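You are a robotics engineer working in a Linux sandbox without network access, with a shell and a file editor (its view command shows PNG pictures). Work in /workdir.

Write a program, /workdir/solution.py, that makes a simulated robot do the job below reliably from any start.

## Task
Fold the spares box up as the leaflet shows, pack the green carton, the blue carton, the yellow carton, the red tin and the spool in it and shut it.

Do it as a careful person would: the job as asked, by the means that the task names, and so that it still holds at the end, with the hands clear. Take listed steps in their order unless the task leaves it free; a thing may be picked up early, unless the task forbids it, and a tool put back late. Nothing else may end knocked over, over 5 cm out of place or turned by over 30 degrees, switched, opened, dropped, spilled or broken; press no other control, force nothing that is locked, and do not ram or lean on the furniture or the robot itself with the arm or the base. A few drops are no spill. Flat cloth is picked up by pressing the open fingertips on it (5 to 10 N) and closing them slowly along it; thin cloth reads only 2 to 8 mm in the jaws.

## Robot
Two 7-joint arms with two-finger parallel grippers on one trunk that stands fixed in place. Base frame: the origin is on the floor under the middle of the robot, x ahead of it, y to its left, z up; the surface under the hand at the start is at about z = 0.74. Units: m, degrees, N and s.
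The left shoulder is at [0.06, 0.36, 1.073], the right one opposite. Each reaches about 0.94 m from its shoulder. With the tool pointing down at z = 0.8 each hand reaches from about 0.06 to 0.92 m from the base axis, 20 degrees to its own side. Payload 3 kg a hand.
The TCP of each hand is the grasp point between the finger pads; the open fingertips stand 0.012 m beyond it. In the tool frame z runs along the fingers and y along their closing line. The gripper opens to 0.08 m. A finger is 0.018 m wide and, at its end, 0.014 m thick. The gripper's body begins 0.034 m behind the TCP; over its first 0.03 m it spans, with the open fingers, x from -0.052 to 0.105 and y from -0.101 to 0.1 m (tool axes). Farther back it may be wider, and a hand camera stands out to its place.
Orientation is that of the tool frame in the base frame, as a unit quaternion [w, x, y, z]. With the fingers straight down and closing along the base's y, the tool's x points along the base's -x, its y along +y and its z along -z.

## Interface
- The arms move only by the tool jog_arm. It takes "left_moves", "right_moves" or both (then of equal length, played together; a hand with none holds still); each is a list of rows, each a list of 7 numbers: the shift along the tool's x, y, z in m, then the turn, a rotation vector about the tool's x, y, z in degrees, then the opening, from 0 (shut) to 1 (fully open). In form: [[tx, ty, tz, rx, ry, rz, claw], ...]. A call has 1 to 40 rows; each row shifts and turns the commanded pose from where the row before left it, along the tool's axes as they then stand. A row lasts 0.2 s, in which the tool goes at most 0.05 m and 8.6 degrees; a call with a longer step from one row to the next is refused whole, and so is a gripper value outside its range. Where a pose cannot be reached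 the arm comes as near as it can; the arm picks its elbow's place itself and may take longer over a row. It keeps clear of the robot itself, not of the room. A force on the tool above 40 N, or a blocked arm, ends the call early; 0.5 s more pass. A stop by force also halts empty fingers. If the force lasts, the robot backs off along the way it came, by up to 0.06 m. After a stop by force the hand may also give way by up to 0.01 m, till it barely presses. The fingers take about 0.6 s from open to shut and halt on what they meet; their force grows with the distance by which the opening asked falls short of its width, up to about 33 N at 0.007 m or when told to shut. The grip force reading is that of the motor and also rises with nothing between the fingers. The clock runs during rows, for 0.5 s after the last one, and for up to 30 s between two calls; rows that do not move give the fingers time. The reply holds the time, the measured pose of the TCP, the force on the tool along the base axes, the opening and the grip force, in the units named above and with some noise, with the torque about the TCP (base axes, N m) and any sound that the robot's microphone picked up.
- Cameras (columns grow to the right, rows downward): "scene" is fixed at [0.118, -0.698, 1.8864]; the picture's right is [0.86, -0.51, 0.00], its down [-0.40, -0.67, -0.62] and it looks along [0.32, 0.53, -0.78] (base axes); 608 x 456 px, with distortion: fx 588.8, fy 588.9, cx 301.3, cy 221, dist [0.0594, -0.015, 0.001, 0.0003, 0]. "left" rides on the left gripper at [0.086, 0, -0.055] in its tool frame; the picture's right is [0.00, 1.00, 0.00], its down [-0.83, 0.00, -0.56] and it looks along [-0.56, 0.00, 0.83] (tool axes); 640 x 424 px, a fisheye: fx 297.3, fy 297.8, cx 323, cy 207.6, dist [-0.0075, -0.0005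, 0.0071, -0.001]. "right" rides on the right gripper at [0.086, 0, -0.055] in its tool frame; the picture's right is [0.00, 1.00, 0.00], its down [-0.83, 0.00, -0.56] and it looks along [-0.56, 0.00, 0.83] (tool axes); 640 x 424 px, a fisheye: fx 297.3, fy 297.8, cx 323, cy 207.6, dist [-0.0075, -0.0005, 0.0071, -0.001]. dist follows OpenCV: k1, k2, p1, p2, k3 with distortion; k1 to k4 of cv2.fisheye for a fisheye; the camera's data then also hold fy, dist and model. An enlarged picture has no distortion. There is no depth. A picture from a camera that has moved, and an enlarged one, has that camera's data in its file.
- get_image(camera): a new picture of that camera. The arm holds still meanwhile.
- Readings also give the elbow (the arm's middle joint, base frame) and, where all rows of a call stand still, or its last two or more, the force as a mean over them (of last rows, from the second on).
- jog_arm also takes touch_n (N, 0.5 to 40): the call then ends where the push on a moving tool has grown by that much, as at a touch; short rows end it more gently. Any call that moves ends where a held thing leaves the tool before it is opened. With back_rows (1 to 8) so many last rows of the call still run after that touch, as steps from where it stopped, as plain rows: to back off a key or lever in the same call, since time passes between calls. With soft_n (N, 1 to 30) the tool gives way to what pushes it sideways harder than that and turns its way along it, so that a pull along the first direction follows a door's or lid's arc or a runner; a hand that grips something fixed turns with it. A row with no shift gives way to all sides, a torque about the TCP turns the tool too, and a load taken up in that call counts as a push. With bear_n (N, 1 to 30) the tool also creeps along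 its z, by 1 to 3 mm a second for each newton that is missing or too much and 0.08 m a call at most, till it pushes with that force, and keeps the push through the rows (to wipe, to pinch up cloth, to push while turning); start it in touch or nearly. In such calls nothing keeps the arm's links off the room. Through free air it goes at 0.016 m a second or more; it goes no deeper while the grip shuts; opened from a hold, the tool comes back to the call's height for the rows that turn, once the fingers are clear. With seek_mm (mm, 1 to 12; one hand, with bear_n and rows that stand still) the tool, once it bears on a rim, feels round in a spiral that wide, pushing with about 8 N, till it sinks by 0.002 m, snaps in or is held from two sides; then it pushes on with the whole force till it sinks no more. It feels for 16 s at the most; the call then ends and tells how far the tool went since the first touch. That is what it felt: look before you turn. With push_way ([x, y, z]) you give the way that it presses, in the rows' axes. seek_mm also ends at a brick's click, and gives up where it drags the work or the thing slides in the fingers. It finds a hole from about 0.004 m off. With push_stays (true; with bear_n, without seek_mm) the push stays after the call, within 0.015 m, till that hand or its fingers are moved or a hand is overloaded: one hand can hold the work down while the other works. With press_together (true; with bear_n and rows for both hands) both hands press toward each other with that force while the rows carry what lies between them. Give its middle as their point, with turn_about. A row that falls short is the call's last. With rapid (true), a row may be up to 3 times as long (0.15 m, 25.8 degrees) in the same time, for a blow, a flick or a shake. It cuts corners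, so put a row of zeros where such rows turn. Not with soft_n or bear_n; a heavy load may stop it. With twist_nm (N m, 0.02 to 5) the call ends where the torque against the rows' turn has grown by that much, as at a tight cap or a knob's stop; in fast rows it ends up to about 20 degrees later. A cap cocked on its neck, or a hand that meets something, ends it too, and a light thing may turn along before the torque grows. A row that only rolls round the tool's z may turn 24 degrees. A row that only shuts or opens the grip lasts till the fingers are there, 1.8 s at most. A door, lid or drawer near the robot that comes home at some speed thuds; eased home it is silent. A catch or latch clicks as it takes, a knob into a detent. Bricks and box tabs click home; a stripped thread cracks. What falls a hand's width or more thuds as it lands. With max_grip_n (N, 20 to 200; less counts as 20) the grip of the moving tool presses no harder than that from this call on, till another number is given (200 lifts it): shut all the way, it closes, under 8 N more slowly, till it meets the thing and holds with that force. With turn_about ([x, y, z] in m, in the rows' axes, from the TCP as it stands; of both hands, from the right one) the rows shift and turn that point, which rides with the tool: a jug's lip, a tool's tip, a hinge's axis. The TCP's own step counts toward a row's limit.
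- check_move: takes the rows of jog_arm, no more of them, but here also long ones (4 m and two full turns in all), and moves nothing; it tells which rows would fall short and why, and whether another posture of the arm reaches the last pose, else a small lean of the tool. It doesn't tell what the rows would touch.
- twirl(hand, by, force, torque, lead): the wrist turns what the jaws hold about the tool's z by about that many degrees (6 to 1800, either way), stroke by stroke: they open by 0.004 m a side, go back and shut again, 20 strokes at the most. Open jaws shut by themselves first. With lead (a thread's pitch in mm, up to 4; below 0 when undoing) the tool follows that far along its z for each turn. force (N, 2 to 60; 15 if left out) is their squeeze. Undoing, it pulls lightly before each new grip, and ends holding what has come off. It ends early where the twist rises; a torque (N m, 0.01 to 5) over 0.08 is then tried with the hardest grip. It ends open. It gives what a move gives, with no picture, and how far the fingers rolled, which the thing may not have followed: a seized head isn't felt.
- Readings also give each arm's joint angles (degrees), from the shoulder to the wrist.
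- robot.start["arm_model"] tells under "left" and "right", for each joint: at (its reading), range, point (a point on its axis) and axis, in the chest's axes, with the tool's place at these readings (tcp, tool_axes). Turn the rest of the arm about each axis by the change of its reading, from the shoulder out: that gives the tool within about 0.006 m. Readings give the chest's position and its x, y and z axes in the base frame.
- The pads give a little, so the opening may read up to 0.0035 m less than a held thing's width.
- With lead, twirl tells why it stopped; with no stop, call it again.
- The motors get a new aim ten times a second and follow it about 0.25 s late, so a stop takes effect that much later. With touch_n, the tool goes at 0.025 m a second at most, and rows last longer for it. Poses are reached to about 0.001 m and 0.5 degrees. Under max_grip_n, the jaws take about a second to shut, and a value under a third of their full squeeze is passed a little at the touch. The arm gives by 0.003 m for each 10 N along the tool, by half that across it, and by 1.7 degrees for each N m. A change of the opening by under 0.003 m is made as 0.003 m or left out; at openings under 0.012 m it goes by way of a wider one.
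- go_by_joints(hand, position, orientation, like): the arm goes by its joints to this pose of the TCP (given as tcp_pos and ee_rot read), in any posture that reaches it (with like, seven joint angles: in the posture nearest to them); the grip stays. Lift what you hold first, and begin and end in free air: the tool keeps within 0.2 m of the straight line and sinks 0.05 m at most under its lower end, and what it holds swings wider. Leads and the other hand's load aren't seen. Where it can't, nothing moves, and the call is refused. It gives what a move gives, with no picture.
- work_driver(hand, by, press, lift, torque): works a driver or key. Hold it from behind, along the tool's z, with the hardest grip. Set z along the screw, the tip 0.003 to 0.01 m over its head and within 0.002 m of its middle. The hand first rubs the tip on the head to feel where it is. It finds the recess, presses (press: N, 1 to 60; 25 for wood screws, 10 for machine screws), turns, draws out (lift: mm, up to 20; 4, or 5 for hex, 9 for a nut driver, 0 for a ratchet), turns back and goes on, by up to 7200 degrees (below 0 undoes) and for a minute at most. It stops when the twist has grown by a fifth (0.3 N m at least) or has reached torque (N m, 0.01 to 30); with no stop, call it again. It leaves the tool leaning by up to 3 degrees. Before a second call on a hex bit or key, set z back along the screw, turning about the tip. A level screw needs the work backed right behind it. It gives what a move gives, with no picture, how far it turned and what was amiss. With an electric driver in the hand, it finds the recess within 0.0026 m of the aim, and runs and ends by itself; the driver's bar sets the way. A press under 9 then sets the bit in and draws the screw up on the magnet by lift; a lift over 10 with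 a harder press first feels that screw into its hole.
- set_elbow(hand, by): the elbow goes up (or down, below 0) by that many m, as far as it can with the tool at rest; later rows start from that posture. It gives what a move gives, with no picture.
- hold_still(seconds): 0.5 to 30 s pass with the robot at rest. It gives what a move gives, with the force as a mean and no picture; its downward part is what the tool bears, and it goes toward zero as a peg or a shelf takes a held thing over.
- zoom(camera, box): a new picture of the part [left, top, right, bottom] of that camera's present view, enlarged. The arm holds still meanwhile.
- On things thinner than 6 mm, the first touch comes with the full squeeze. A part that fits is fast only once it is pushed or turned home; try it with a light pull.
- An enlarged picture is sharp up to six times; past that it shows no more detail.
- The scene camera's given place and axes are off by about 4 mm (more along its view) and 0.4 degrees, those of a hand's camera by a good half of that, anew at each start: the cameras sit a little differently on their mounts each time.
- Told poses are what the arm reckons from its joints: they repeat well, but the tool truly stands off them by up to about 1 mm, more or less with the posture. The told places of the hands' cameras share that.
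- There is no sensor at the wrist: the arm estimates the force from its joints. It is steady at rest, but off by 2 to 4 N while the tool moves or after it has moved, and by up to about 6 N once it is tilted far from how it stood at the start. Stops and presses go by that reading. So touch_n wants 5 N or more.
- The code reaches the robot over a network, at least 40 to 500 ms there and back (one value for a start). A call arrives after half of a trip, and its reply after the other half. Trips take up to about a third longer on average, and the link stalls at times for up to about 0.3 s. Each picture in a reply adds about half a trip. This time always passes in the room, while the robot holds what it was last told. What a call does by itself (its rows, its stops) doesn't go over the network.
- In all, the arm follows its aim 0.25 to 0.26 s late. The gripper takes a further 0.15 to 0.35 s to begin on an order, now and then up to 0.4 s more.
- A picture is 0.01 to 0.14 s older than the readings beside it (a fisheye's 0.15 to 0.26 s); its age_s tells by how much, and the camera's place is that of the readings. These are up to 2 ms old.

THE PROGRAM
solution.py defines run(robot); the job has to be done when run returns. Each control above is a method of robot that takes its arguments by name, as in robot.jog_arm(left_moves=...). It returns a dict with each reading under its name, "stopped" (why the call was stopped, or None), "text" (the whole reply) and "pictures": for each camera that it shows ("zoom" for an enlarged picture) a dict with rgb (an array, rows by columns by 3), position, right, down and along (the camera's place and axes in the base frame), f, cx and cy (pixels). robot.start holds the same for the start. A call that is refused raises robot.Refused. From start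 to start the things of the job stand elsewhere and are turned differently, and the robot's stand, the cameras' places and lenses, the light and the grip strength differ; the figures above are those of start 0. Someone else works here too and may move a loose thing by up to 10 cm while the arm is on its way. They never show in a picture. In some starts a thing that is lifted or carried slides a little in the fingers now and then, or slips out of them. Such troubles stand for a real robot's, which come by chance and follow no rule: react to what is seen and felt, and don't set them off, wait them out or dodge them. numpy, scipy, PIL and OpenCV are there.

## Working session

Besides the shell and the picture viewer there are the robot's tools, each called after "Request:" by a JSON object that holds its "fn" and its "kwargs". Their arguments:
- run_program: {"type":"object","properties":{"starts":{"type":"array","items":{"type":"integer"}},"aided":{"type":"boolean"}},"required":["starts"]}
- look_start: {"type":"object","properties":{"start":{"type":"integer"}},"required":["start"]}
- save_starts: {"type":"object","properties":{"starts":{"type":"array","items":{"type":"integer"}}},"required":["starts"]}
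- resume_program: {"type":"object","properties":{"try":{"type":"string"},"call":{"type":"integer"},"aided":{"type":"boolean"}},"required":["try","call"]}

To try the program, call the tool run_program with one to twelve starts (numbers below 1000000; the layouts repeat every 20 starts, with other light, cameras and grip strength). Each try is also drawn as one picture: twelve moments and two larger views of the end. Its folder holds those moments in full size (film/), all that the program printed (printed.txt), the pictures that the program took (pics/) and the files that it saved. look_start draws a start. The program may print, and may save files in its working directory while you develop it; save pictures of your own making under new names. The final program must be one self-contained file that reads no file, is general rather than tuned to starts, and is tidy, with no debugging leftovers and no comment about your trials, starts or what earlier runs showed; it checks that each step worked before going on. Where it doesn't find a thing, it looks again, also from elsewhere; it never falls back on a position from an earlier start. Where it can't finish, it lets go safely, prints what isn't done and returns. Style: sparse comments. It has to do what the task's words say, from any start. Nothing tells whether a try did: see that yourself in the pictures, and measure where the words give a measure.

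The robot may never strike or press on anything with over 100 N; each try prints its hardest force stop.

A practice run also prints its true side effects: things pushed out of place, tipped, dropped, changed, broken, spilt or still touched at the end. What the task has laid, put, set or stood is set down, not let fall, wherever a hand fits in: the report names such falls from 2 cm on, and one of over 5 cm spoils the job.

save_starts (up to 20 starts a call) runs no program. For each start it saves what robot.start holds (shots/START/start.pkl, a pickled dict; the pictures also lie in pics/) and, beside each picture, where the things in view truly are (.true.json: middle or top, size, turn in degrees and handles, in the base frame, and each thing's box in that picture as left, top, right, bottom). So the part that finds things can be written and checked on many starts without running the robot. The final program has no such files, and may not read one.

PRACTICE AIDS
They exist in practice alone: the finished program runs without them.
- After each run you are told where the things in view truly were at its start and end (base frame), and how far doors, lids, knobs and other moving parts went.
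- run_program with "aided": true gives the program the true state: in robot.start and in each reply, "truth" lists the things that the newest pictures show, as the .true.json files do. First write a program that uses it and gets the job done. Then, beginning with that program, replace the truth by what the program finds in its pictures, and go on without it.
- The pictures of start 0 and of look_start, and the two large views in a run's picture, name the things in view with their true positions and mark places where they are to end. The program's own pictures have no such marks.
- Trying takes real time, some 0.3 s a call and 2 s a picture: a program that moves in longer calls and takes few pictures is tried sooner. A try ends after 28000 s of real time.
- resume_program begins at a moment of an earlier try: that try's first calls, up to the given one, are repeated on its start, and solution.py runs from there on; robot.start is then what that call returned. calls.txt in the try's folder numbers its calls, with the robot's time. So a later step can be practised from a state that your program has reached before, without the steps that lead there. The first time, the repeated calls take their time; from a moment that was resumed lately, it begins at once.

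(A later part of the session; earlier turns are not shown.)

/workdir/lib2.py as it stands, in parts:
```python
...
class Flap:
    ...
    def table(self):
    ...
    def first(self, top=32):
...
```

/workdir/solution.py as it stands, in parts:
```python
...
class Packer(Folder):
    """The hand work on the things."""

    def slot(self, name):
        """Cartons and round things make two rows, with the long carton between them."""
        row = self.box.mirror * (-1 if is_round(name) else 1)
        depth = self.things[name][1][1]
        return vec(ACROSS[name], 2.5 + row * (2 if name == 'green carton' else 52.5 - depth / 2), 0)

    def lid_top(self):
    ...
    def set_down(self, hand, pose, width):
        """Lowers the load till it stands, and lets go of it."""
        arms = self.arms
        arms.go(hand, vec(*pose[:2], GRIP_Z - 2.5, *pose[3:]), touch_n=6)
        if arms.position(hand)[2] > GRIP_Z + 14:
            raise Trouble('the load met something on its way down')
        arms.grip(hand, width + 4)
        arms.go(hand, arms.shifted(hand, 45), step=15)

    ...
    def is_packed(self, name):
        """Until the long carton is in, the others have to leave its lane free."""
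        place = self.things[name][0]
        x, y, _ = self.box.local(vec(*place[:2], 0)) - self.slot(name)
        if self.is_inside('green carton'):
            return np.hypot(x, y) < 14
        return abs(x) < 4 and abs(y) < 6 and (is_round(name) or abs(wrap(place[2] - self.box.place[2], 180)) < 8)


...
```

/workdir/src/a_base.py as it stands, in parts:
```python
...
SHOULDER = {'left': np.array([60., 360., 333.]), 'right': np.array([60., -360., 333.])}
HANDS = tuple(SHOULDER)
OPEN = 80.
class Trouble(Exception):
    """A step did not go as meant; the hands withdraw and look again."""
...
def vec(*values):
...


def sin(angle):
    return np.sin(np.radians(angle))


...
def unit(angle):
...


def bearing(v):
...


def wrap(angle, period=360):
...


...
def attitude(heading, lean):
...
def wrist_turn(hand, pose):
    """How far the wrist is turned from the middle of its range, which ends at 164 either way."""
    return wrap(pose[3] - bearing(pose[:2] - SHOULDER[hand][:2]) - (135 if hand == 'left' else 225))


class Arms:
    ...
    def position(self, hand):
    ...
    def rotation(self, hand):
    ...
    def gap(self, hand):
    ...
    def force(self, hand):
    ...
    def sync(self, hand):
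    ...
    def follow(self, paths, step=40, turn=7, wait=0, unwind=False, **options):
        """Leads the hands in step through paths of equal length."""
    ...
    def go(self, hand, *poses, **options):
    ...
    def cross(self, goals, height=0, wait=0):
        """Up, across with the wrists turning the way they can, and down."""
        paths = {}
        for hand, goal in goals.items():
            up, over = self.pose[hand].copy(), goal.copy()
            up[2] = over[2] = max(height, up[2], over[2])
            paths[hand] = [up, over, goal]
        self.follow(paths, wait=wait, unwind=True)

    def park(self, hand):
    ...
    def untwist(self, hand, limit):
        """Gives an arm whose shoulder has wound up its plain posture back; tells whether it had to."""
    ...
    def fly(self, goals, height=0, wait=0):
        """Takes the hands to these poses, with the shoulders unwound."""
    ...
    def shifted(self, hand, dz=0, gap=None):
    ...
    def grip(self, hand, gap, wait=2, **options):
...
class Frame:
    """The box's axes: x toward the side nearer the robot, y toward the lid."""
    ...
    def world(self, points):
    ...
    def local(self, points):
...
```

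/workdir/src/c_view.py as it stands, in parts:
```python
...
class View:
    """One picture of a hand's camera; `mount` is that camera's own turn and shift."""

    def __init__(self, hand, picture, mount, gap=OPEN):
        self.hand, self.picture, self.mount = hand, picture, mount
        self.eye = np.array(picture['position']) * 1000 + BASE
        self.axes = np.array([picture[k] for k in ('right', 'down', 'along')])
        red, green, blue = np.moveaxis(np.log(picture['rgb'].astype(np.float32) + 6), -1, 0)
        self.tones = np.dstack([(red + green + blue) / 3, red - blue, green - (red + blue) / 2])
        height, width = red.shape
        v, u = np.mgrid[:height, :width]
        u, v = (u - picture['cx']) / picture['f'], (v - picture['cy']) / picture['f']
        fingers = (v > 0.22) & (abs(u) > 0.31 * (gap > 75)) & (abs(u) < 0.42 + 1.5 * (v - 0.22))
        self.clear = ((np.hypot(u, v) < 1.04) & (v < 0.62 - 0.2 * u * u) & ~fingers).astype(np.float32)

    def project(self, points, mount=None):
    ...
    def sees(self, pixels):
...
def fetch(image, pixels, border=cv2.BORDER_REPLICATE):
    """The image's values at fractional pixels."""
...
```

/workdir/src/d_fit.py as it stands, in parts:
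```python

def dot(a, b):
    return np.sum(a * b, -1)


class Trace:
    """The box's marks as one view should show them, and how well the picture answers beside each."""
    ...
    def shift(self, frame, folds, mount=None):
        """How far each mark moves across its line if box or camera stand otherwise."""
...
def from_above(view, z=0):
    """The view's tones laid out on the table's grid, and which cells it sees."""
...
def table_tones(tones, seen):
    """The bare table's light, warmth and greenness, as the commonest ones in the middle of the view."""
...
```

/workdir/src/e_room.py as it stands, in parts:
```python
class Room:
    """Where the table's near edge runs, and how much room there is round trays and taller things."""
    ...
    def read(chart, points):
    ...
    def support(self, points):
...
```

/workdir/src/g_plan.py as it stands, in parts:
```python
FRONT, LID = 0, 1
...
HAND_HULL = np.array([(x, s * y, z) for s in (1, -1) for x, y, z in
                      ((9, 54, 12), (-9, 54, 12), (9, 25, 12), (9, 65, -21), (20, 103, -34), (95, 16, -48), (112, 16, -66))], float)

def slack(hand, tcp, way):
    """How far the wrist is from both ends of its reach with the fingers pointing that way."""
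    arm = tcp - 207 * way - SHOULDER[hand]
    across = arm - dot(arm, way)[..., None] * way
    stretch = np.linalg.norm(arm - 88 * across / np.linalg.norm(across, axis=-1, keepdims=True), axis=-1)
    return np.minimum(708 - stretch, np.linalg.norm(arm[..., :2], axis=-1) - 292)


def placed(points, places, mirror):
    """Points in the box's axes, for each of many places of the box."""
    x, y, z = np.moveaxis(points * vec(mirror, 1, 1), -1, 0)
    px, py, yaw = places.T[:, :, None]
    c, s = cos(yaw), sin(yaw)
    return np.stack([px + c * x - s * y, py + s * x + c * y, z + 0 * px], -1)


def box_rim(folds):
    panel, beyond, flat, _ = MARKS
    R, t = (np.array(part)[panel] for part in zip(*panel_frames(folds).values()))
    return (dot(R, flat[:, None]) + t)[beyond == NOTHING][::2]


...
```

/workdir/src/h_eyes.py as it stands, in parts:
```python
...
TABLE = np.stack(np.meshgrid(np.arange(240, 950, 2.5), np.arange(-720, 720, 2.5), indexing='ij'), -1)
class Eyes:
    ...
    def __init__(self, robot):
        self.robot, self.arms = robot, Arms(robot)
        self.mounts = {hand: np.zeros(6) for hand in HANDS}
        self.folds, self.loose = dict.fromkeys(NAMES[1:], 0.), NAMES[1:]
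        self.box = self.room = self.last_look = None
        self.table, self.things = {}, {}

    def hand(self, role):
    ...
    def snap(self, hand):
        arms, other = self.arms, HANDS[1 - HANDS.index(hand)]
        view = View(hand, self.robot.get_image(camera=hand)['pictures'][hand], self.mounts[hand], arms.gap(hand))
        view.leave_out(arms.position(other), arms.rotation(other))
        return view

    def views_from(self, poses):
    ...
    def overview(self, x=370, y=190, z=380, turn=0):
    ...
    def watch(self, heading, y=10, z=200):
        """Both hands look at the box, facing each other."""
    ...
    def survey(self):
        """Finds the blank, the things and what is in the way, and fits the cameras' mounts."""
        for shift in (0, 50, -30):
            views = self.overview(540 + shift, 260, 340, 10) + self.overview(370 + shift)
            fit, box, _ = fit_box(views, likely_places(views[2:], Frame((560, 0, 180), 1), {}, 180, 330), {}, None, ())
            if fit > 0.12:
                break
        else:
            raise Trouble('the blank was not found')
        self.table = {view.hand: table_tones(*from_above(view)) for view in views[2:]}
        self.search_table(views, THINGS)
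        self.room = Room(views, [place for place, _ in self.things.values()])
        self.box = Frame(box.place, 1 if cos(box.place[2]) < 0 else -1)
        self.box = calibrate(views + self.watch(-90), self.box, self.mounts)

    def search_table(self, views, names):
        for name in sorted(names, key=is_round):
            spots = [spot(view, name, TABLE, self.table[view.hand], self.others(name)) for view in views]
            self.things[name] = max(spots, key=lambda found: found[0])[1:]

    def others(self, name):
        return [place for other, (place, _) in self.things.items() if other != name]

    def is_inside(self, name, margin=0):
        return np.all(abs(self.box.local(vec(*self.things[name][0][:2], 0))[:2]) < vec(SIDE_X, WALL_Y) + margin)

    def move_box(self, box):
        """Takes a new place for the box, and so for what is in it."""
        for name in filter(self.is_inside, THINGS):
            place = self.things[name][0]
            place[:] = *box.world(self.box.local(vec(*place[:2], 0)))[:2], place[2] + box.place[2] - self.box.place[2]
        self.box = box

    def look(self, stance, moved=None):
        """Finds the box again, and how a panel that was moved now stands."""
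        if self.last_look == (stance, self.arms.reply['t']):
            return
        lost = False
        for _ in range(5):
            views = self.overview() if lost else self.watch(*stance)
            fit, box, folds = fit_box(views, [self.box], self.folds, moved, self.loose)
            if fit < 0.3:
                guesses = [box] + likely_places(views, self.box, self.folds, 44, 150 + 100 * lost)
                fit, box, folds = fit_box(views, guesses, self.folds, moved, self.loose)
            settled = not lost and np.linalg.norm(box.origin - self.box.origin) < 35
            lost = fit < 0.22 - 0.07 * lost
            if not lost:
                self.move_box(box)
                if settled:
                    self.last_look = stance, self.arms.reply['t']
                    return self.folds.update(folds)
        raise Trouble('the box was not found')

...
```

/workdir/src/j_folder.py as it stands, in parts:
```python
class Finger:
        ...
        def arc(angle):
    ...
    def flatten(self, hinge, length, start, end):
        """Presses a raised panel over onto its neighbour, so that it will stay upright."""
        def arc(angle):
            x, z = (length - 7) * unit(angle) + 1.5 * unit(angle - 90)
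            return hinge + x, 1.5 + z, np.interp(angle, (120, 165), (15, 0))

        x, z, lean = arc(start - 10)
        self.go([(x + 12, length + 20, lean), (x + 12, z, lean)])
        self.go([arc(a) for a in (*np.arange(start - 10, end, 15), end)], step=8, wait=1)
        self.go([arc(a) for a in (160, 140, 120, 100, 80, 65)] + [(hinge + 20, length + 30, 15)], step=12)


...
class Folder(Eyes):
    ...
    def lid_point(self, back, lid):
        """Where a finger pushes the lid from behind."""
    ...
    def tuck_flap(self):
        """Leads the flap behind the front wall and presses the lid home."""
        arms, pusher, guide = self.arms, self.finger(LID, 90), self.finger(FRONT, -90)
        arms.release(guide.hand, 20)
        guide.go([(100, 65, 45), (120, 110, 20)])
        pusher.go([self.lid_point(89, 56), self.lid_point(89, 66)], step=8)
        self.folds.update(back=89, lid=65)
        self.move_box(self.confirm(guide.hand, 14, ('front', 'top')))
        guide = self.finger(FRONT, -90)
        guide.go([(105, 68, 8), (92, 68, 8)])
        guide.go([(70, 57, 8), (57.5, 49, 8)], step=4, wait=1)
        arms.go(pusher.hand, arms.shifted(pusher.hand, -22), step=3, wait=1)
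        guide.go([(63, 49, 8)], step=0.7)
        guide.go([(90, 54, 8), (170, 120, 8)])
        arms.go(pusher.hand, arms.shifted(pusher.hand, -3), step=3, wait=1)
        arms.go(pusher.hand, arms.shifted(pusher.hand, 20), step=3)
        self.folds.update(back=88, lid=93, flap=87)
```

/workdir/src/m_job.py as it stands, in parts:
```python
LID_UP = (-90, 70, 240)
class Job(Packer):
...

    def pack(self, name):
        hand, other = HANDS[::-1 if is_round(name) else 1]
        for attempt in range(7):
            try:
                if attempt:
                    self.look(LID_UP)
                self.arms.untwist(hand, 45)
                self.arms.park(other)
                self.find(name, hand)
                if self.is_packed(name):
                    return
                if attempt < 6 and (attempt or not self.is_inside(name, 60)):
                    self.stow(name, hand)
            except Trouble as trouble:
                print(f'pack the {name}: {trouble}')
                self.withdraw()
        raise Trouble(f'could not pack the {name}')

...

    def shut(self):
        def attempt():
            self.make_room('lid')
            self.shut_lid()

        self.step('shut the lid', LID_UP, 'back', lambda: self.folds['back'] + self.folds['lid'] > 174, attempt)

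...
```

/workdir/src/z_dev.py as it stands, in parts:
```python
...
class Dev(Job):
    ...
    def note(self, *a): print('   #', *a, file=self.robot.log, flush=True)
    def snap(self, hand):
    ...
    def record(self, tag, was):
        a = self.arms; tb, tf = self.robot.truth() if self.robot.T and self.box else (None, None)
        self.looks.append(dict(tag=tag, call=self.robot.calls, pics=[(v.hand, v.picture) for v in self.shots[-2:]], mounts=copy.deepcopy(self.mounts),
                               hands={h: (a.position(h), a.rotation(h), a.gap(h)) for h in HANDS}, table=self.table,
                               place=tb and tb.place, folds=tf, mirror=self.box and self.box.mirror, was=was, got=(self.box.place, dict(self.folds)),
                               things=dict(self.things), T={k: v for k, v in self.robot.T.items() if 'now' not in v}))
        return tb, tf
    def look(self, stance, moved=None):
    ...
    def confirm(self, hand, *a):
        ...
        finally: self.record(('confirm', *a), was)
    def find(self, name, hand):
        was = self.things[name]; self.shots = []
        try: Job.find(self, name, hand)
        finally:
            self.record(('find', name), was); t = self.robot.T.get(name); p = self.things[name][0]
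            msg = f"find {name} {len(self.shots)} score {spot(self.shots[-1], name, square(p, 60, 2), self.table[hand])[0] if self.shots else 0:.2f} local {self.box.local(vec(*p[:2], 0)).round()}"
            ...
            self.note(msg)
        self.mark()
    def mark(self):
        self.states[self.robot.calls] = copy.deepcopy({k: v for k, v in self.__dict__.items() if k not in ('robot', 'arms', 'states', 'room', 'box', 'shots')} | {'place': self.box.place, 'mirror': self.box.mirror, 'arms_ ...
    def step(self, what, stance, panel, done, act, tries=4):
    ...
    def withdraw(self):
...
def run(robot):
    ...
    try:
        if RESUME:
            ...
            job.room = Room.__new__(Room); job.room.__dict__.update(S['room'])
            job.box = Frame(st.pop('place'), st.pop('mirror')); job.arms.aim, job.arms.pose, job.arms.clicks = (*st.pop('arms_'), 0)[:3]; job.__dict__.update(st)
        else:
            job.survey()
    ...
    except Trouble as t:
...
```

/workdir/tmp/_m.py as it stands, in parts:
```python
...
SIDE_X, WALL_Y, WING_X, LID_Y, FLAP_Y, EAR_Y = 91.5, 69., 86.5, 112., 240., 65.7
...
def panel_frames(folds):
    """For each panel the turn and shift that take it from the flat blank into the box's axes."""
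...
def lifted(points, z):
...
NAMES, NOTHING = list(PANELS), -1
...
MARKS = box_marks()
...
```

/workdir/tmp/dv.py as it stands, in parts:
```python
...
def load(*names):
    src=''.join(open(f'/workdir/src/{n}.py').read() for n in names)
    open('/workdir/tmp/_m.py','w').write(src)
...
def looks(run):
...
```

View /workdir/tmp/s.png

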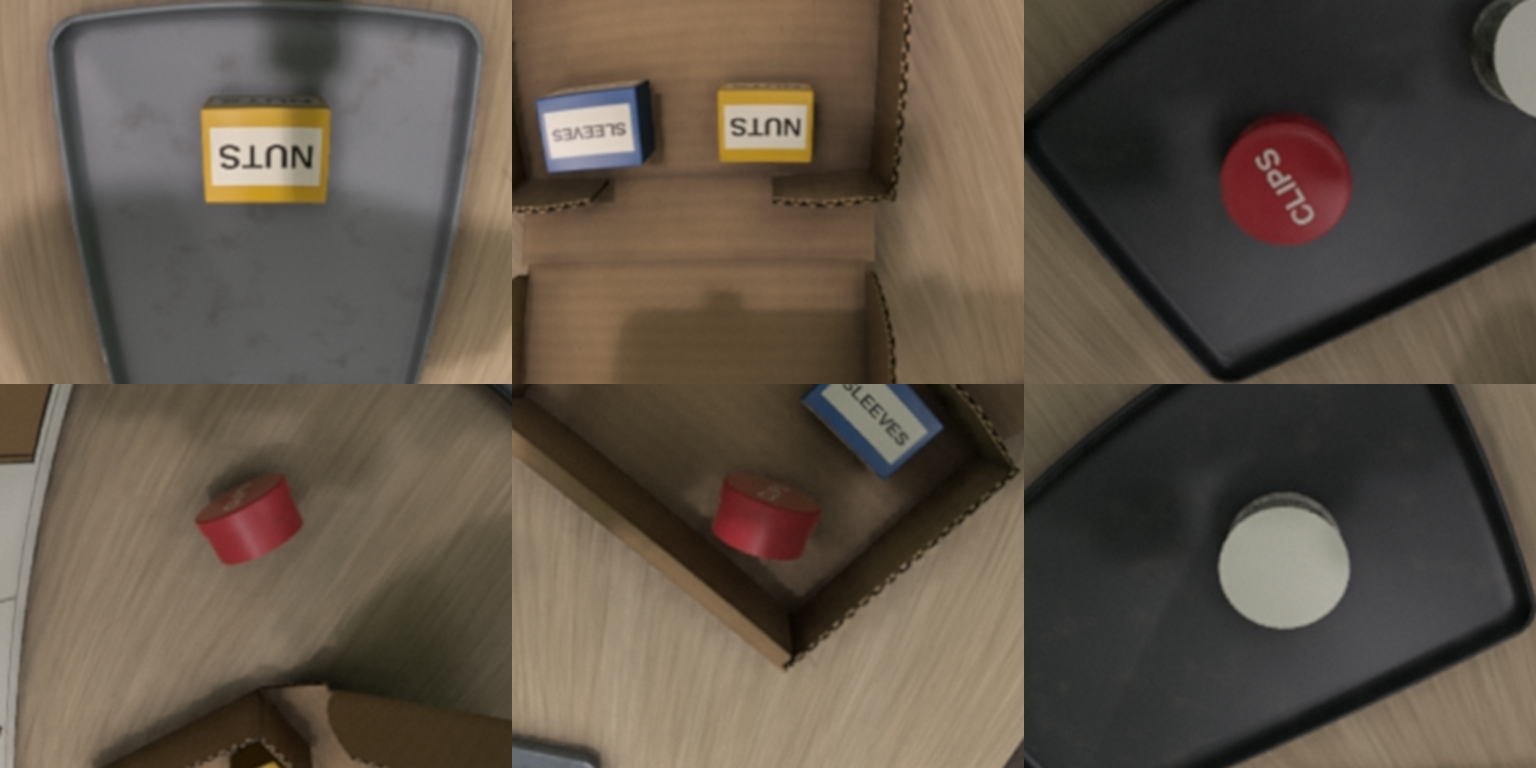

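```bash
cd /workdir; cp -r src old/src_ctx6
cat > src/f_things.py <<'EOF'


WHITE = (0., -0.26, 0.)
# In packing order: name, size, colour counted from the table's, and place across the box.
THINGS = (('blue carton', (48, 36, 26), (-0.25, -0.95, -0.05), 38),
          ('yellow carton', (40, 32, 24), (0.05, 0.65, 0.26), -42),
          ('red tin', (44, 44, 22), (-0.6, 0.62, -0.56), 39),
          ('spool', (42, 42, 24), WHITE, -42),
          ('green carton', (75, 28, 26), (-0.3, -0.4, 0.26), -4))


def likeness(tones, colour):
    """How much each cell shows this colour, paler or deeper."""
    chroma, wanted = tones[..., 1:] - np.float32(WHITE[1:]), np.float32(colour[1:]) - np.float32(WHITE[1:])
    if colour != WHITE:
        chroma *= np.clip(np.linalg.norm(wanted) / (np.linalg.norm(chroma, axis=-1, keepdims=True) + 1e-6), 0.6, 1.5)
    off = (chroma - wanted) / np.float32((0.2 if colour == WHITE else 0.33, 0.14))
    return np.exp(np.minimum(tones[..., 0] - colour[0], 0.2) - dot(off, off))


def stencil(size, yaw, cell, label):
    """A soft mask that weighs a thing's top against its surroundings, or a label against its border."""
    half = int((np.hypot(*size[:2]) / 2 + 9) / cell)
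    points = np.moveaxis(np.mgrid[-half:half + 1, -half:half + 1], 0, -1) * cell
    x, y = abs(points @ unit(yaw)), abs(points @ unit(yaw + 90))
    top = np.hypot(x, y) - size[0] / 2 if size[0] == size[1] else np.maximum(x - size[0] / 2, y - size[1] / 2)
    borders = (np.maximum(x - 0.43 * size[0], y - 0.32 * size[1]), top) if label else (top, top - 7)
    inner, outer = (np.clip(0.5 - d / cell, 0, 1) for d in borders)
    return (inner / inner.sum() - (outer - inner) / (outer - inner).sum()).astype(np.float32)


def square(centre, half, cell):
    return np.moveaxis(np.mgrid[-half:half + cell:cell, -half:half + cell:cell], 0, -1) + centre[:2]


class Thing:
    """One of the things to pack, with its place and its size as it lies."""

    def __init__(self, name, size, colour, across):
        self.name, self.upright, self.size, self.colour, self.across = name, size, size, colour, across
        self.round, self.long = size[0] == size[1], size[0] > 60
        self.place, self.home = vec(0, 0, 0), None
        self.tumbled = self.astray = False

    def lies(self):
        a, b, c = self.upright
        return [(a, b, c), (a, c, b), (b, c, a)][:3 - self.round if self.tumbled else 1]

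    def outline(self):
        half = vec(*self.size[:2]) / 2
        ring = unit(np.arange(0, 360, 15))
        ring = ring * half if half[0] == half[1] else np.clip(1.42 * ring, -1, 1) * half
        return Frame(self.place, 1).world(lifted(ring, self.size[2] + 4))

    def scan(self, view, size, grid, yaws, others):
        """The best (score, x, y, yaw) for a top of this size on a grid of points."""
        cell, label = grid[1, 0, 0] - grid[0, 0, 0], not (self.round or self.tumbled)
        pixels = view.project(lifted(grid, min(size[2], 32 if self.round else 80) + 3.5))
        tones = fetch(view.tones, pixels) - view.table
        seen = view.sees(pixels) & (np.linalg.norm(grid - view.eye[:2], axis=-1) < 1.7 * view.eye[2])
        seen = ndimage.minimum_filter(seen, int(0.8 * size[1] / cell))
        colour, white = likeness(tones, self.colour), likeness(tones, WHITE)
        for other in others:
            colour *= np.linalg.norm(grid - other.place[:2], axis=-1) > 22 * (self.colour == WHITE)
        if self.tumbled:  # labels and the spool's waist are filled in
            colour = cv2.morphologyEx(colour, cv2.MORPH_CLOSE, cv2.getStructuringElement(cv2.MORPH_ELLIPSE, [int(14 / cell) * 2 + 1] * 2))
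        best = (0, 0, 0, 0)
        for yaw in yaws[:1] if size[0] == size[1] else yaws:
            mask = stencil(size, yaw, cell, label)
            score = cv2.filter2D(colour, -1, mask)
            if label:
                score = 1.4 * np.sqrt(np.maximum(-score, 0) * np.maximum(cv2.filter2D(white, -1, mask), 0))
            at = np.unravel_index(np.argmax(score * seen), seen.shape)
            best = max(best, (score[at] * seen[at], *grid[at], yaw))
        return best

    def spot(self, views, grid, others, least=0.3):
        """Takes the place and the lie that the views show best; tells whether they show it at all."""
        found = []
        for view in views:
            for size in self.lies():
                score, *place = self.scan(view, size, grid, np.arange(0, 180, 12), others)
                if score > 0:
                    close = square(place, size[0] / 2 + 24, 0.6)
                    found.append((self.scan(view, size, close, place[2] + np.arange(-9, 9.1, 1.5), others), size))
        (self.score, *place), size = max(found, default=((0,), None))
        if self.score > least:
            self.place, self.size = vec(*place), size
        return self.score > least
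EOF
cat > src/k_packer.py <<'EOF'


CARRY_Z, OVER_WALLS = 43., 78.


def hand_room(poses, points, length=9, depth=12):
    """For the parts of an upright hand with its load: how far each point lies beside them, and how far under them."""
    offset, half = points - poses[:, None, :3], poses[:, 5:] / 2
    x, y = (dot(offset[..., :2], unit(poses[:, 3:4] + turn)) for turn in (0, 90))
    parts = ((0, length, half + 14, -depth), (0, 9, half + 25, 12), (0, 20, 103, 34), (30, 82, 30, 44), (0, 55, 55, 100))
    return (np.array([np.maximum(abs(x - middle) - along, abs(y) - across) for middle, along, across, _ in parts]),
            np.array([bottom - offset[..., 2] for *_, bottom in parts]))


def raised(poses, points, margin, *load):
    """The poses, lifted as far as they must be to pass over the points."""
    beside, under = hand_room(poses, points, *load)
    return poses + np.outer(np.maximum(margin - under, 0).max((0, 2), where=beside < margin, initial=0), (0, 0, 1, 0, 0, 0))


class Packer(Folder):
    """The hand work on the things."""

    def porter(self, thing):
        return HANDS[int(thing.home[1] < self.box.origin[1])]

    def slot(self, thing):
        """Cartons and round things make two rows, with the long carton between them."""
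        row = self.box.mirror * (-1 if thing.round else 1)
        return vec(thing.across, 2.5 + row * (2 if thing.long else 52.5 - thing.upright[1] / 2), 0)

    def is_packed(self, thing):
        """Until the long carton is in, the others have to leave its lane free."""
        x, y, _ = self.box.local(vec(*thing.place[:2], 0)) - self.slot(thing)
        if thing.astray or thing.size[2] > 38:
            return False
        if thing.long or self.is_packed(self.things[-1]):
            return np.hypot(x, y) < 14
        return abs(x) < 4 and abs(y) < 6 and (thing.round or abs(wrap(thing.place[2] - self.box.place[2], 180)) < 8)

    def obstacles(self, thing):
        points = np.vstack([self.box.world(box_edges(self.folds)), *(other.outline() for other in self.others(thing))])
        return points[points[:, 2] > 8]

    def lid_top(self):
        return box_edges(self.folds)[:, 2].max()

    def awkward(self, hand, poses):
        """How far each upright pose is from being in easy reach and clear of tall things."""
        hull = placed(HAND_HULL, poses[:, [0, 1, 3]], 1)
        room = self.room.read(self.room.tall, hull[..., :2]) + 0.3 * (poses[:, 2:3] - hull[..., 2])
        margins = room.min(1) - 12, slack(hand, poses[:, :3], vec(0, 0, -1)) - 8, 145 - abs(wrist_turn(hand, poses))
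        return np.maximum(np.negative(margins), 0).sum(0)

    def grasp(self, thing):
        """The grasp that leaves the hand most room, and the thing's width in it."""
        hand, (a, b, height) = self.porter(thing), thing.size
        turns = np.arange(0, 360, 15 if a == b else 90)
        widths = np.tile(np.where(turns % 180, a, b), 2)
        poses = np.array([(*thing.place[:2], max(23, height - 25), thing.place[2] + turn, 0, spare)
                          for spare in (26, 10) for turn in turns], float)
        poses[:, 5] = np.minimum(poses[:, 5] + widths, OPEN)
        room = np.minimum(np.maximum(*hand_room(poses, self.obstacles(thing))).min((0, 2)), (poses[:, 5] - widths) / 2)
        easy = vec(*thing.place[:2], 0, self.box.heading(90 if hand == self.hand(LID) else -90))
        cost = self.awkward(hand, poses) + 0.02 * abs(wrist_turn(hand, poses) - wrist_turn(hand, easy))
        best = np.argmin(cost - np.minimum(room, room / 4 + 1.5) + 6 * (widths != (b if a > 60 else a)))
        return poses[best], widths[best]

    def hover(self, thing, height):
        """A pose from which the camera looks straight down on the thing."""
        hand, easy = self.porter(thing), self.grasp(thing)[0]
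        poses = np.array([(*thing.place[:2] - 69 * unit(h), height, h, 0, OPEN) for h in range(0, 360, 15)])
        poses = raised(poses, self.obstacles(thing), 30)
        cost = self.awkward(hand, poses - 55 * np.pad(unit(poses[:, 3]), ((0, 0), (0, 4)))) + self.awkward(hand, poses)
        cost += 0.1 * (poses[:, 2] + abs(wrist_turn(hand, poses) - wrist_turn(hand, easy)))
        return poses[np.argmin(cost)] + (0, 0, 0, 0, -15, 0)

    def route(self, thing, start, goal, *load):
        """Poses that keep as low as they can, straight or along a side of the box."""
        hand, points = self.porter(thing), self.obstacles(thing)
        ys = [np.clip(self.box.local(pose[:3])[1], -110, 290) for pose in (start, goal)]
        detours = [[self.box.pose((x, y, 0), heading) for y in ys] for x in (-200, -150, 150) for heading in range(0, 360, 90)]
        routes = []
        for stops in [[]] + detours:
            stops = np.array([start, *stops, goal])
            turns = wrist_turn(hand, stops) - wrist_turn(hand, start)
            stops[:, 3] = start[3] + turns + wrap(stops[:, 3] - start[3] - turns)
            stops[:, 2], stops[:, 4:] = min(start[2], goal[2]), (0, goal[5])
            poses = np.vstack([np.linspace(a, b, int(np.linalg.norm((b - a) * (1, 1, 0, 3, 0, 0)) / 20) + 1, endpoint=False)
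                               for a, b in zip(stops, stops[1:])] + [stops[-1]])
            poses = raised(poses, points, 11, *load)
            poses[:, 2] = ndimage.maximum_filter1d(poses[:, 2], 3)
            risk = 20 * self.awkward(hand, poses) + 3 * np.maximum(70 - self.room.support(poses), 0)
            routes.append((np.sum(risk + (poses[:, 2] - 19) ** 2 / 40), poses))
        return min(routes, key=lambda route: route[0])[1]

    def find(self, thing):
        """Looks down on a thing; where it is gone, looks round from higher up."""
        arms, hand = self.arms, self.porter(thing)
        for attempt in range(7):
            arms.park(other_hand(hand))
            arms.untwist(hand, 45)
            arms.fly({hand: self.hover(thing, 110)}, self.lid_top() + 35, wait=2)
            was = thing.place
            if thing.spot([self.snap(hand)], square(was, 130, 2), self.others(thing)):
                if np.linalg.norm(thing.place[:2] - was[:2]) < (12 if thing.tumbled else 40):
                    return
                continue
            thing.tumbled |= attempt > 1
            if attempt or not thing.spot(self.views_from({hand: self.hover(thing, 260)}), square(was, 240, 2), self.others(thing)):
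                self.search_table(self.overview(540, 260, 340, 10) + self.overview(), [thing])
        raise Trouble(f'the {thing.name} was not found')

    def holds(self, hand):
        return self.arms.gap(hand) > 15 > self.arms.pose[hand][5]

    def pick(self, thing):
        """Grips the thing; tells its width and whether it sits in the fingers as it has to go into the box."""
        arms, hand = self.arms, self.porter(thing)
        pose, width = self.grasp(thing)
        above = pose + (0, 0, 50, 0, 0, 0)
        arms.go(hand, *self.route(thing, arms.pose[hand], above), above)
        met = arms.go(hand, pose, touch_n=8)
        if met and not thing.astray:
            raise Trouble(f'the fingers met something beside the {thing.name}')
        arms.go(hand, arms.shifted(hand, 2 * met))
        arms.grip(hand, 0, wait=3)
        fits = abs(arms.gap(hand) + 1.5 - width) < 5
        if not (fits or thing.astray and self.holds(hand)):
            arms.grip(hand, pose[5])
            raise Trouble(f'the {thing.name} was missed')
        return arms.gap(hand) + 1.5, fits and not met and thing.size[2] < 38 and width == thing.size[thing.long]

    def carry(self, thing, goal, width, depth):
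        arms, hand = self.arms, self.porter(thing)
        start = arms.shifted(hand, max(0, depth + 24 - arms.pose[hand][2]))
        poses = self.route(thing, start, vec(*goal[:5], width), np.hypot(*thing.size[:2]) / 2, depth) * (1, 1, 1, 1, 1, 0)
        arms.go(hand, vec(*start[:2], poses[0, 2], *start[3:]), step=15)
        arms.go(hand, *poses, vec(*goal[:2], max(goal[2], poses[-1, 2]), *goal[3:]), step=25)

    def set_down(self, thing, pose, width, highest=np.inf):
        """Lowers the load till it stands, and lets go of it."""
        arms, hand = self.arms, self.porter(thing)
        arms.go(hand, pose, touch_n=6)
        if arms.position(hand)[2] > highest:
            raise Trouble(f'the {thing.name} met something on its way down')
        arms.grip(hand, min(OPEN, width + (4 if highest < np.inf else 16)))
        arms.go(hand, arms.shifted(hand, 50), step=15)
        thing.astray = False

    def put_back(self, thing, width, depth):
        """Takes the load to where it first lay; a thing that stands on end is tipped over there."""
        arms, hand, tall = self.arms, self.porter(thing), thing.size[2] > 38
        towards = bearing(thing.home[:2] - SHOULDER[hand][:2])
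        heading = towards + (60 if hand == 'left' else -60) if tall else thing.home[2]
        self.carry(thing, vec(*thing.home[:2], depth + 30, heading, 0, 0), width, depth)
        arms.go(hand, arms.pose[hand] + (0, 0, 0, 0, -45 * tall, 0))
        self.set_down(thing, vec(*thing.home[:2], 20.5, *arms.pose[hand][3:]), width)

    def stow(self, thing):
        arms, hand = self.arms, self.porter(thing)
        heading = 90 if hand == self.hand(LID) else -90
        if not (thing.tumbled or self.is_inside(thing, 60)):
            thing.home = self.grasp(thing)[0][[0, 1, 3]]
        width, ready = self.pick(thing)
        depth = min(arms.pose[hand][2], max(23, thing.size[2] - 25) + 8) - 3
        try:
            if not ready or thing.astray and self.is_inside(thing):
                return self.put_back(thing, width, depth)
            try:
                self.carry(thing, self.box.pose(self.slot(thing) + (0, 0, OVER_WALLS - 12), heading, 0, 0), width, depth)
                self.move_box(self.confirm(hand))
                self.set_down(thing, self.box.pose(self.slot(thing) + (0, 0, 8.5), heading, 0, 0), width, 37)
            except Trouble:
                arms.go(hand, arms.pose[hand], wait=3)
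                if self.holds(hand):
                    self.put_back(thing, width, depth)
                raise
        except Slip:
            thing.tumbled = thing.astray = True
            raise
        finally:
            thing.place = vec(*arms.position(hand)[:2], arms.pose[hand][3] + 90 * (not thing.long))
EOF
python3 - <<'EOF'
def sub(p, *pairs):
    s=open('/workdir/src/'+p).read()
    for a,b in pairs:
        assert s.count(a)==1, (p,a,s.count(a))
        s=s.replace(a,b)
    open('/workdir/src/'+p,'w').write(s)
sub('a_base.py',
('''    return wrap(pose[3] - bearing(pose[:2] - SHOULDER[hand][:2]) - (135 if hand == 'left' else 225))
''','''    return wrap(pose[..., 3] - bearing(pose[..., :2] - SHOULDER[hand][:2]) - (135 if hand == 'left' else 225))


def slack(hand, tcp, way):
    """How far the wrist is from both ends of its reach with the fingers pointing that way."""
    arm = tcp - 207 * way - SHOULDER[hand]
    across = arm - dot(arm, way)[..., None] * way
    stretch = np.linalg.norm(arm - 88 * across / np.linalg.norm(across, axis=-1, keepdims=True), axis=-1)
    return np.minimum(708 - stretch, np.linalg.norm(arm[..., :2], axis=-1) - 292)


def drawn_in(hand, pose):
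    """The pose, brought nearer to the shoulder if the arm would have to stretch for it."""
    arm = pose[:2] - SHOULDER[hand][:2]
    missing = max(0, 8 - slack(hand, pose[:3], attitude(*pose[3:5])[:, 2])) * (np.linalg.norm(arm) > 600)
    return vec(*pose[:2] - missing * unit(bearing(arm)), *pose[2:])


def other_hand(hand):
    return HANDS[1 - HANDS.index(hand)]
'''),
('''def sin(angle):''','''def dot(a, b):
    return np.sum(a * b, -1)


def sin(angle):'''),
('''            paths[hand] = [up, over, goal]
        self.follow(paths, wait=wait, unwind=True)
''','''            paths[hand] = [drawn_in(hand, up), drawn_in(hand, over), goal]
        self.follow(paths, wait=wait, unwind=True)
        for hand in goals:
            self.settle(hand, wait)

    def settle(self, hand, wait=0):
        """Makes up for a shortfall that the arm has kept without saying so."""
        goal, (p, R) = self.pose[hand], self.aim[hand]
        turned = np.degrees(Rotation.from_matrix(R.T @ self.rotation(hand)).magnitude())
        if max(np.linalg.norm(p - self.position(hand)), 2 * turned) > 3.2 and np.linalg.norm(self.force(hand)) < 9:
            self.sync(hand)
            self.go(hand, goal, step=8, wait=wait)
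'''))
sub('d_fit.py',('''def dot(a, b):
    return np.sum(a * b, -1)


''',''))
s=open('/workdir/src/g_plan.py').read()
i=s.index('def slack'); j=s.index('def placed')
s=s[:i]+s[j:]
s=s.replace('''def box_rim(folds):
    panel, beyond, flat, _ = MARKS
    R, t = (np.array(part)[panel] for part in zip(*panel_frames(folds).values()))
    return (dot(R, flat[:, None]) + t)[beyond == NOTHING][::2]
''','''def box_edges(folds):
    panel, _, flat, _ = MARKS
    R, t = (np.array(part)[panel] for part in zip(*panel_frames(folds).values()))
    return dot(R, flat[:, None]) + t


def box_rim(folds):
    return box_edges(folds)[MARKS[1] == NOTHING][::2]
''')
open('/workdir/src/g_plan.py','w').write(s)
sub('c_view.py',('''    def __init__(self, hand, picture, mount, gap=OPEN):
        self.hand, self.picture, self.mount = hand, picture, mount
''','''    def __init__(self, hand, picture, mount, table, gap):
        self.hand, self.picture, self.mount, self.table = hand, picture, mount, table
'''),('''`mount` is that camera's own turn and shift."""''','''`mount` is that camera's own turn and shift, `table` the bare table's tones in it."""'''))
sub('h_eyes.py',
("        self.table, self.things = {}, {}\n","        self.table, self.views = {hand: np.zeros(3, np.float32) for hand in HANDS}, []\n        self.things = [Thing(*data) for data in THINGS]\n"),
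("        arms, other = self.arms, HANDS[1 - HANDS.index(hand)]\n","        arms, other = self.arms, other_hand(hand)\n"),
("self.mounts[hand], arms.gap(hand))","self.mounts[hand], self.table[hand], arms.gap(hand))"),
("""        self.table = {view.hand: table_tones(*from_above(view)) for view in views[2:]}
        self.search_table(views, THINGS)
        self.room = Room(views, [place for place, _ in self.things.values()])
""","""        for view in views[2:]:
            view.table[:] = table_tones(*from_above(view))
        self.search_table(views, self.things)
        self.room = Room(views, [thing.place for thing in self.things])
        for thing in self.things:
            thing.home = thing.place
"""),
("""    def search_table(self, views, names):
        for name in sorted(names, key=is_round):
            spots = [spot(view, name, TABLE, self.table[view.hand], self.others(name)) for view in views]
            self.things[name] = max(spots, key=lambda found: found[0])[1:]

    def others(self, name):
        return [place for other, (place, _) in self.things.items() if other != name]

    def is_inside(self, name, margin=0):
        return np.all(abs(self.box.local(vec(*self.things[name][0][:2], 0))[:2]) < vec(SIDE_X, WALL_Y) + margin)
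""","""    def search_table(self, views, things):
        for thing in sorted(things, key=lambda thing: thing.round):
            thing.spot(views, TABLE, self.others(thing), 0.1)

    def others(self, thing):
        return [other for other in self.things if other is not thing]

    def is_inside(self, thing, margin=0):
        return np.all(abs(self.box.local(vec(*thing.place[:2], 0))[:2]) < vec(SIDE_X, WALL_Y) + margin)
"""),
("""        for name in filter(self.is_inside, THINGS):
            place = self.things[name][0]
            place[:] = *box.world(self.box.local(vec(*place[:2], 0)))[:2], place[2] + box.place[2] - self.box.place[2]
""","""        for thing in filter(self.is_inside, self.things):
            x, y, yaw = thing.place
            thing.place = vec(*box.world(self.box.local(vec(x, y, 0)))[:2], yaw + box.place[2] - self.box.place[2])
"""),
("            views = self.overview() if lost else self.watch(*stance)\n","            views = self.views = self.overview() if lost else self.watch(*stance)\n"))
sub('j_folder.py',
("""        self.go([arc(a) for a in (*np.arange(start - 10, end, 15), end)], step=8, wait=1)
""","""        self.go([arc(a) for a in (*np.arange(start - 10, end, 15), end)], step=8, wait=5)
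        self.arms.settle(self.hand, 5)
"""),
("""        pusher.go([self.lid_point(89, 56), self.lid_point(89, 66)], step=8)
""","""        if pusher.go([self.lid_point(89, 56), self.lid_point(89, 66)], touch_n=22):
            raise Trouble('a wing caught on a side')
"""))
s=open('/workdir/src/m_job.py').read()
i=s.index('    def pack(self, name)'); j=s.index('    def shut(self)')
s=s[:i]+'''    def next_to_pack(self):
        """The first thing that is not seen in its slot, with the hand above it; one that fell comes first."""
        self.look(LID_UP)
        for thing in sorted(self.things, key=lambda thing: not thing.astray):
            if self.is_packed(thing) and not thing.tumbled:
                if thing.spot(self.views, square(thing.place, 40, 2), self.others(thing)) and self.is_packed(thing):
                    continue
            self.find(thing)
            if not self.is_packed(thing):
                return thing

    def fill(self):
        for _ in range(24):
            try:
                thing = self.next_to_pack()
                if thing is None:
                    return
                self.stow(thing)
            except Trouble as trouble:
                print(f'pack: {trouble}')
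                self.withdraw()
        raise Trouble('could not pack ' + ', '.join(f'the {thing.name}' for thing in self.things if not self.is_packed(thing)))

'''+s[j:]
open('/workdir/src/m_job.py','w').write(s)

s=open('/workdir/src/z_dev.py').read()
i=s.index('    def find(self, name, hand)'); j=s.index('    def mark(self)')
s=s[:i]+'''    def find(self, thing):
        was = copy.deepcopy(thing.__dict__); self.shots = []
        try: Job.find(self, thing)
        finally:
            self.record(('find', thing.name), was); t = self.robot.T.get(thing.name); p = thing.place
            msg = f"find {thing.name} {len(self.shots)} score {getattr(thing, 'score', 0):.2f} {thing.size} local {self.box.local(vec(*p[:2], 0)).round()}"
            if t: msg += f" err {(p[:2] - np.array(t['centre'][:2]) * 1000).round(1)} {wrap(p[2] - t['yaw'], 180):.0f} z{t['centre'][2] * 1000 - 740:.0f} tilt{t['tilt']}"
            self.note(msg)
            if thing.tumbled: print(self.robot.calls, msg)
    def route(self, thing, start, goal, *load):
        r = Job.route(self, thing, start, goal, *load)
        if load: self.note('route', ' '.join(f'{x:.0f},{y:.0f},{z:.0f},{wrap(h - self.box.place[2]):.0f}' for (x, y, z), h in zip(self.box.local(r[::4, :3]), r[::4, 3])))
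        return r
'''+s[j:]
s=s.replace("things=dict(self.things)","things=[copy.deepcopy(t.__dict__) for t in self.things]")
s=s.replace("'room', 'box', 'shots')} | {","'room', 'box', 'shots', 'views', 'things')} | {'things_': [t.__dict__ for t in self.things], ")
s=s.replace("job.__dict__.update(st)\n","""old = st.pop('things', None); new = st.pop('things_', None); job.__dict__.update(st)
            job.last_look = None
            for i, t in enumerate(job.things):
                if new: t.__dict__.update(new[i])
                else: t.place = old[t.name][0]; t.home = S['states'][min(S['states'])]['things'][t.name][0]
""")
open('/workdir/src/z_dev.py','w').write(s)
EOF
python3 -c "
import pickle
S=pickle.load(open('runs/079_start47/looks.pkl','rb')); print(list(S['states']))"
./build.sh dev '("079_start47",389)' 'job.fill(); job.shut()'
```

```text
[19, 22, 53, 82, 85, 105, 125, 145, 165, 194, 223, 234, 244, 247, 276, 290, 322, 336, 339, 369, 372, 389, 392, 405, 408, 411, 424, 427, 430, 443, 446, 449, 462, 472, 482, 492, 507]
```

```bash
cd /workdir; cat > tmp/p1.py <<'EOF'
import sys, pickle, glob, time, numpy as np
sys.path.insert(0,'/workdir')
from solution import *
def restore(run, call=None):
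    S=pickle.load(open(glob.glob(f'/workdir/runs/{run}*/looks.pkl')[0],'rb'))
    if call is None: call=min(k for k,v in S['states'].items() if v['folds']['back']>18)
    st=dict(S['states'][call])
    class R: start=pickle.load(open('/workdir/shots/0/start.pkl','rb'))
    job=Job(R); job.room=Room.__new__(Room); job.room.__dict__.update(S['room'])
    job.box=Frame(st.pop('place'),st.pop('mirror')); st.pop('arms_'); old=st.pop('things',None); new=st.pop('things_',None); job.__dict__.update(st)
    for i,t in enumerate(job.things):
        if new: t.__dict__.update(new[i])
        else: t.place=t.home=old[t.name][0]
    return job,S
if __name__=='__main__':
  for run in sys.argv[1:]:
    job,S=restore(run); print(run, job.box.place.round(), job.room.edge)
    for t in job.things:
        t0=time.time(); g,w=job.grasp(t); h=job.hover(t,110); hand=job.porter(t)
        goal=job.box.pose(job.slot(t)+(0,0,66), 90 if hand==job.hand(LID) else -90,0,w)
        r=job.route(t,g+(0,0,21,0,0,0),goal,np.hypot(*t.size[:2])/2,20)
        print(' ',t.name,hand,'grasp',g.round(),'hover',h.round(),f'{time.time()-t0:.2f}s', 'awk',job.awkward(hand,r).max().round())
        print('     ',' '.join(f'{x:.0f},{y:.0f},{z:.0f},{wrap(h - job.box.place[2]):.0f}' for (x, y, z), h in zip(job.box.local(r[::3, :3]), r[::3, 3])))
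        t.place=vec(*goal[:2],goal[3]+90*(not t.long)); print('      in: hover',job.hover(t,110).round(), job.is_packed(t))
EOF
python3 tmp/p1.py 079_start47 079_start48 079_start49
```

```text
079_start47 [662.  62. 148.] (np.float64(426.0), np.float64(0.0))
  blue carton left grasp [702. 422.  23. 128.   0.  74.] hover [736. 363. 110. 120. -15.  80.] 0.05s awk 0.0
      155,-328,44,-21 154,-287,61,-34 153,-246,61,-47 152,-205,44,-60 151,-164,44,-73 150,-124,44,-86 150,-73,44,-90 150,-18,44,-90 150,37,74,-90 94,37,74,-90 38,37,74,-90
      in: hover [562.   2. 146.  45. -15.  80.] True
  yellow carton left grasp [655. 482.  23. 128.   0.  66.] hover [690. 422. 110. 120. -15.  80.] 0.04s awk 0.0
      225,-354,44,-21 194,-308,44,-29 163,-263,44,-37 133,-218,44,-45 102,-172,44,-53 71,-127,76,-61 40,-82,76,-69 9,-37,76,-77 -21,9,61,-85
      in: hover [643. -53. 161.  60. -15.  80.] True
  red tin right grasp [ 569. -360.   23.  240.    0.   70.] hover [ 603. -301.  110.  240.  -15.   80.] 0.06s awk 0.0
      -142,409,44,92 -119,354,44,91 -97,300,44,91 -74,245,184,91 -51,191,184,91 -29,136,184,91 -6,81,120,90 16,27,68,90 39,-28,76,90
      in: hover [692.  58. 110. 135. -15.  80.] True
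  spool right grasp [ 663. -329.   23.  240.    0.   68.] hover [ 698. -270.  110.  240.  -15.   80.] 0.05s awk 0.0
      -206,333,44,92 -181,279,44,91 -157,225,130,91 -132,170,157,91 -108,116,157,91 -83,62,120,90 -58,7,86,90
      in: hover [748.   5. 110. 120. -15.  80.] True
  green carton left grasp [751. 359.  23.  38.   0.  54.] hover [691. 325. 110.  30. -15.  80.] 0.03s awk 0.0
      80,-299,44,-111 65,-246,44,-107 50,-192,44,-104 35,-138,75,-100 21,-85,76,-96 6,-31,76,-92
      in: hover [614.   8. 115.  45. -15.  80.] True
079_start48 [561.  11. 152.] (np.float64(324.0), np.float64(0.0))
  blue carton left grasp [509. 371.  23. 159.   0.  74.] hover [569. 337. 110. 150. -15.  80.] 0.03s awk 0.0
      217,-292,44,7 206,-262,44,-9 195,-231,61,-25 183,-201,44,-41 172,-171,44,-58 161,-140,44,-74 150,-110,44,-90 150,-55,44,-90 150,0,44,-90 131,37,74,-90 75,37,74,-90
      in: hover [461. -52. 150.  45. -15.  80.] True
  yellow carton left grasp [439. 398.  23. 159.   0.  66.] hover [499. 364. 110. 150. -15.  80.] 0.03s awk 0.0
      291,-283,44,7 269,-256,44,-8 247,-228,44,-23 224,-201,44,-39 202,-174,44,-54 180,-146,44,-70 157,-119,44,-85 150,-73,44,-90 150,-17,44,-90 150,39,74,-90 92,39,74,-90 35,39,74,-90 -23,39,73,-90
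      in: hover [ 545. -103.  162.   60.  -15.   80.] True
  red tin right grasp [ 518. -396.   23.  240.    0.   70.] hover [ 536. -329.  110.  255.  -15.   80.] 0.04s awk 0.0
      -156,378,44,88 -152,325,44,89 -150,270,44,90 -150,210,131,90 -150,151,131,90 -150,91,92,90 -150,32,44,90 -150,-28,76,90 -93,-28,76,90 -37,-28,76,90 20,-28,76,90
      in: hover [599.  89. 110. 210. -15.  80.] True
  spool right grasp [ 617. -367.   23.  240.    0.   68.] hover [ 651. -307.  110.  240.  -15.   80.] 0.04s awk 0.0
      -229,306,44,88 -182,296,44,89 -150,270,44,90 -150,210,131,90 -150,150,131,90 -150,91,92,90 -150,31,44,90 -150,-29,76,90 -96,-29,76,90 -42,-29,76,90
      in: hover [678.  35. 110. 195. -15.  80.] True
  green carton left grasp [583. 343.  23.  69.   0.  54.] hover [548. 283. 110.  60. -15.  80.] 0.03s awk 0.0
      138,-302,44,-83 113,-248,44,-84 88,-194,44,-85 63,-140,75,-87 38,-86,76,-88 13,-32,76,-89
      in: hover [528. -54. 110.  60. -15.  80.] True
079_start49 [660.  60. 151.] (np.float64(424.0), np.float64(0.009999999999999995))
  blue carton left grasp [764. 424.  23.  94.   0.  74.] hover [764. 355. 110.  90. -15.  80.] 0.03s awk 0.0
      83,-370,44,-57 97,-318,61,-63 110,-266,61,-70 123,-214,44,-77 137,-162,44,-83 150,-110,44,-90 150,-55,44,-90 150,0,44,-90 131,37,74,-90 75,37,74,-90
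      in: hover [560.  -3. 151.  45. -15.  80.] True
  yellow carton left grasp [758. 499.  23.  94.   0.  66.] hover [758. 430. 110.  90. -15.  80.] 0.03s awk 0.0
      125,-432,44,-57 106,-378,44,-61 87,-323,61,-64 67,-269,61,-68 48,-215,44,-72 29,-160,44,-76 9,-106,76,-80 -10,-52,76,-84 -29,3,61,-87
      in: hover [660. -61. 151.  75. -15.  80.] True
  red tin right grasp [ 688. -325.   23.  240.    0.   70.] hover [ 723. -265.  110.  240.  -15.   80.] 0.04s awk 0.0
      -210,324,44,89 -153,318,59,89 -96,313,59,89 -39,308,44,89 17,302,44,90 74,297,44,90 131,292,44,90 150,250,44,90 150,191,131,90 150,131,103,90 150,71,70,90 150,12,44,90 131,-28,76,90 76,-28,76,90
      in: hover [688.  55. 110. 135. -15.  80.] True
  spool right grasp [ 588. -326.   23.  240.    0.   68.] hover [ 623. -266.  110.  240.  -15.   80.] 0.04s awk 0.0
      -122,373,44,89 -82,360,44,75 -41,348,44,62 0,335,44,49 41,323,44,35 82,311,44,22 123,298,44,9 150,270,44,0 150,210,93,0 150,150,93,0 150,91,92,0 150,31,44,0 150,-29,44,0 116,-29,76,16 82,-29,76,32 48,-29,76,48 14,-29,76,64 -19,-29,76,79
      in: hover [745.   6. 110. 120. -15.  80.] True
  green carton left grasp [770. 344.  23.   4.   0.  54.] hover [701. 344. 110.   0. -15.  80.] 0.03s awk 0.0
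      40,-302,44,-147 32,-251,44,-137 25,-200,44,-128 18,-149,44,-118 11,-98,76,-109 3,-47,76,-99 -4,4,76,-90
      in: hover [627.  -6. 110.  60. -15.  80.] True
```

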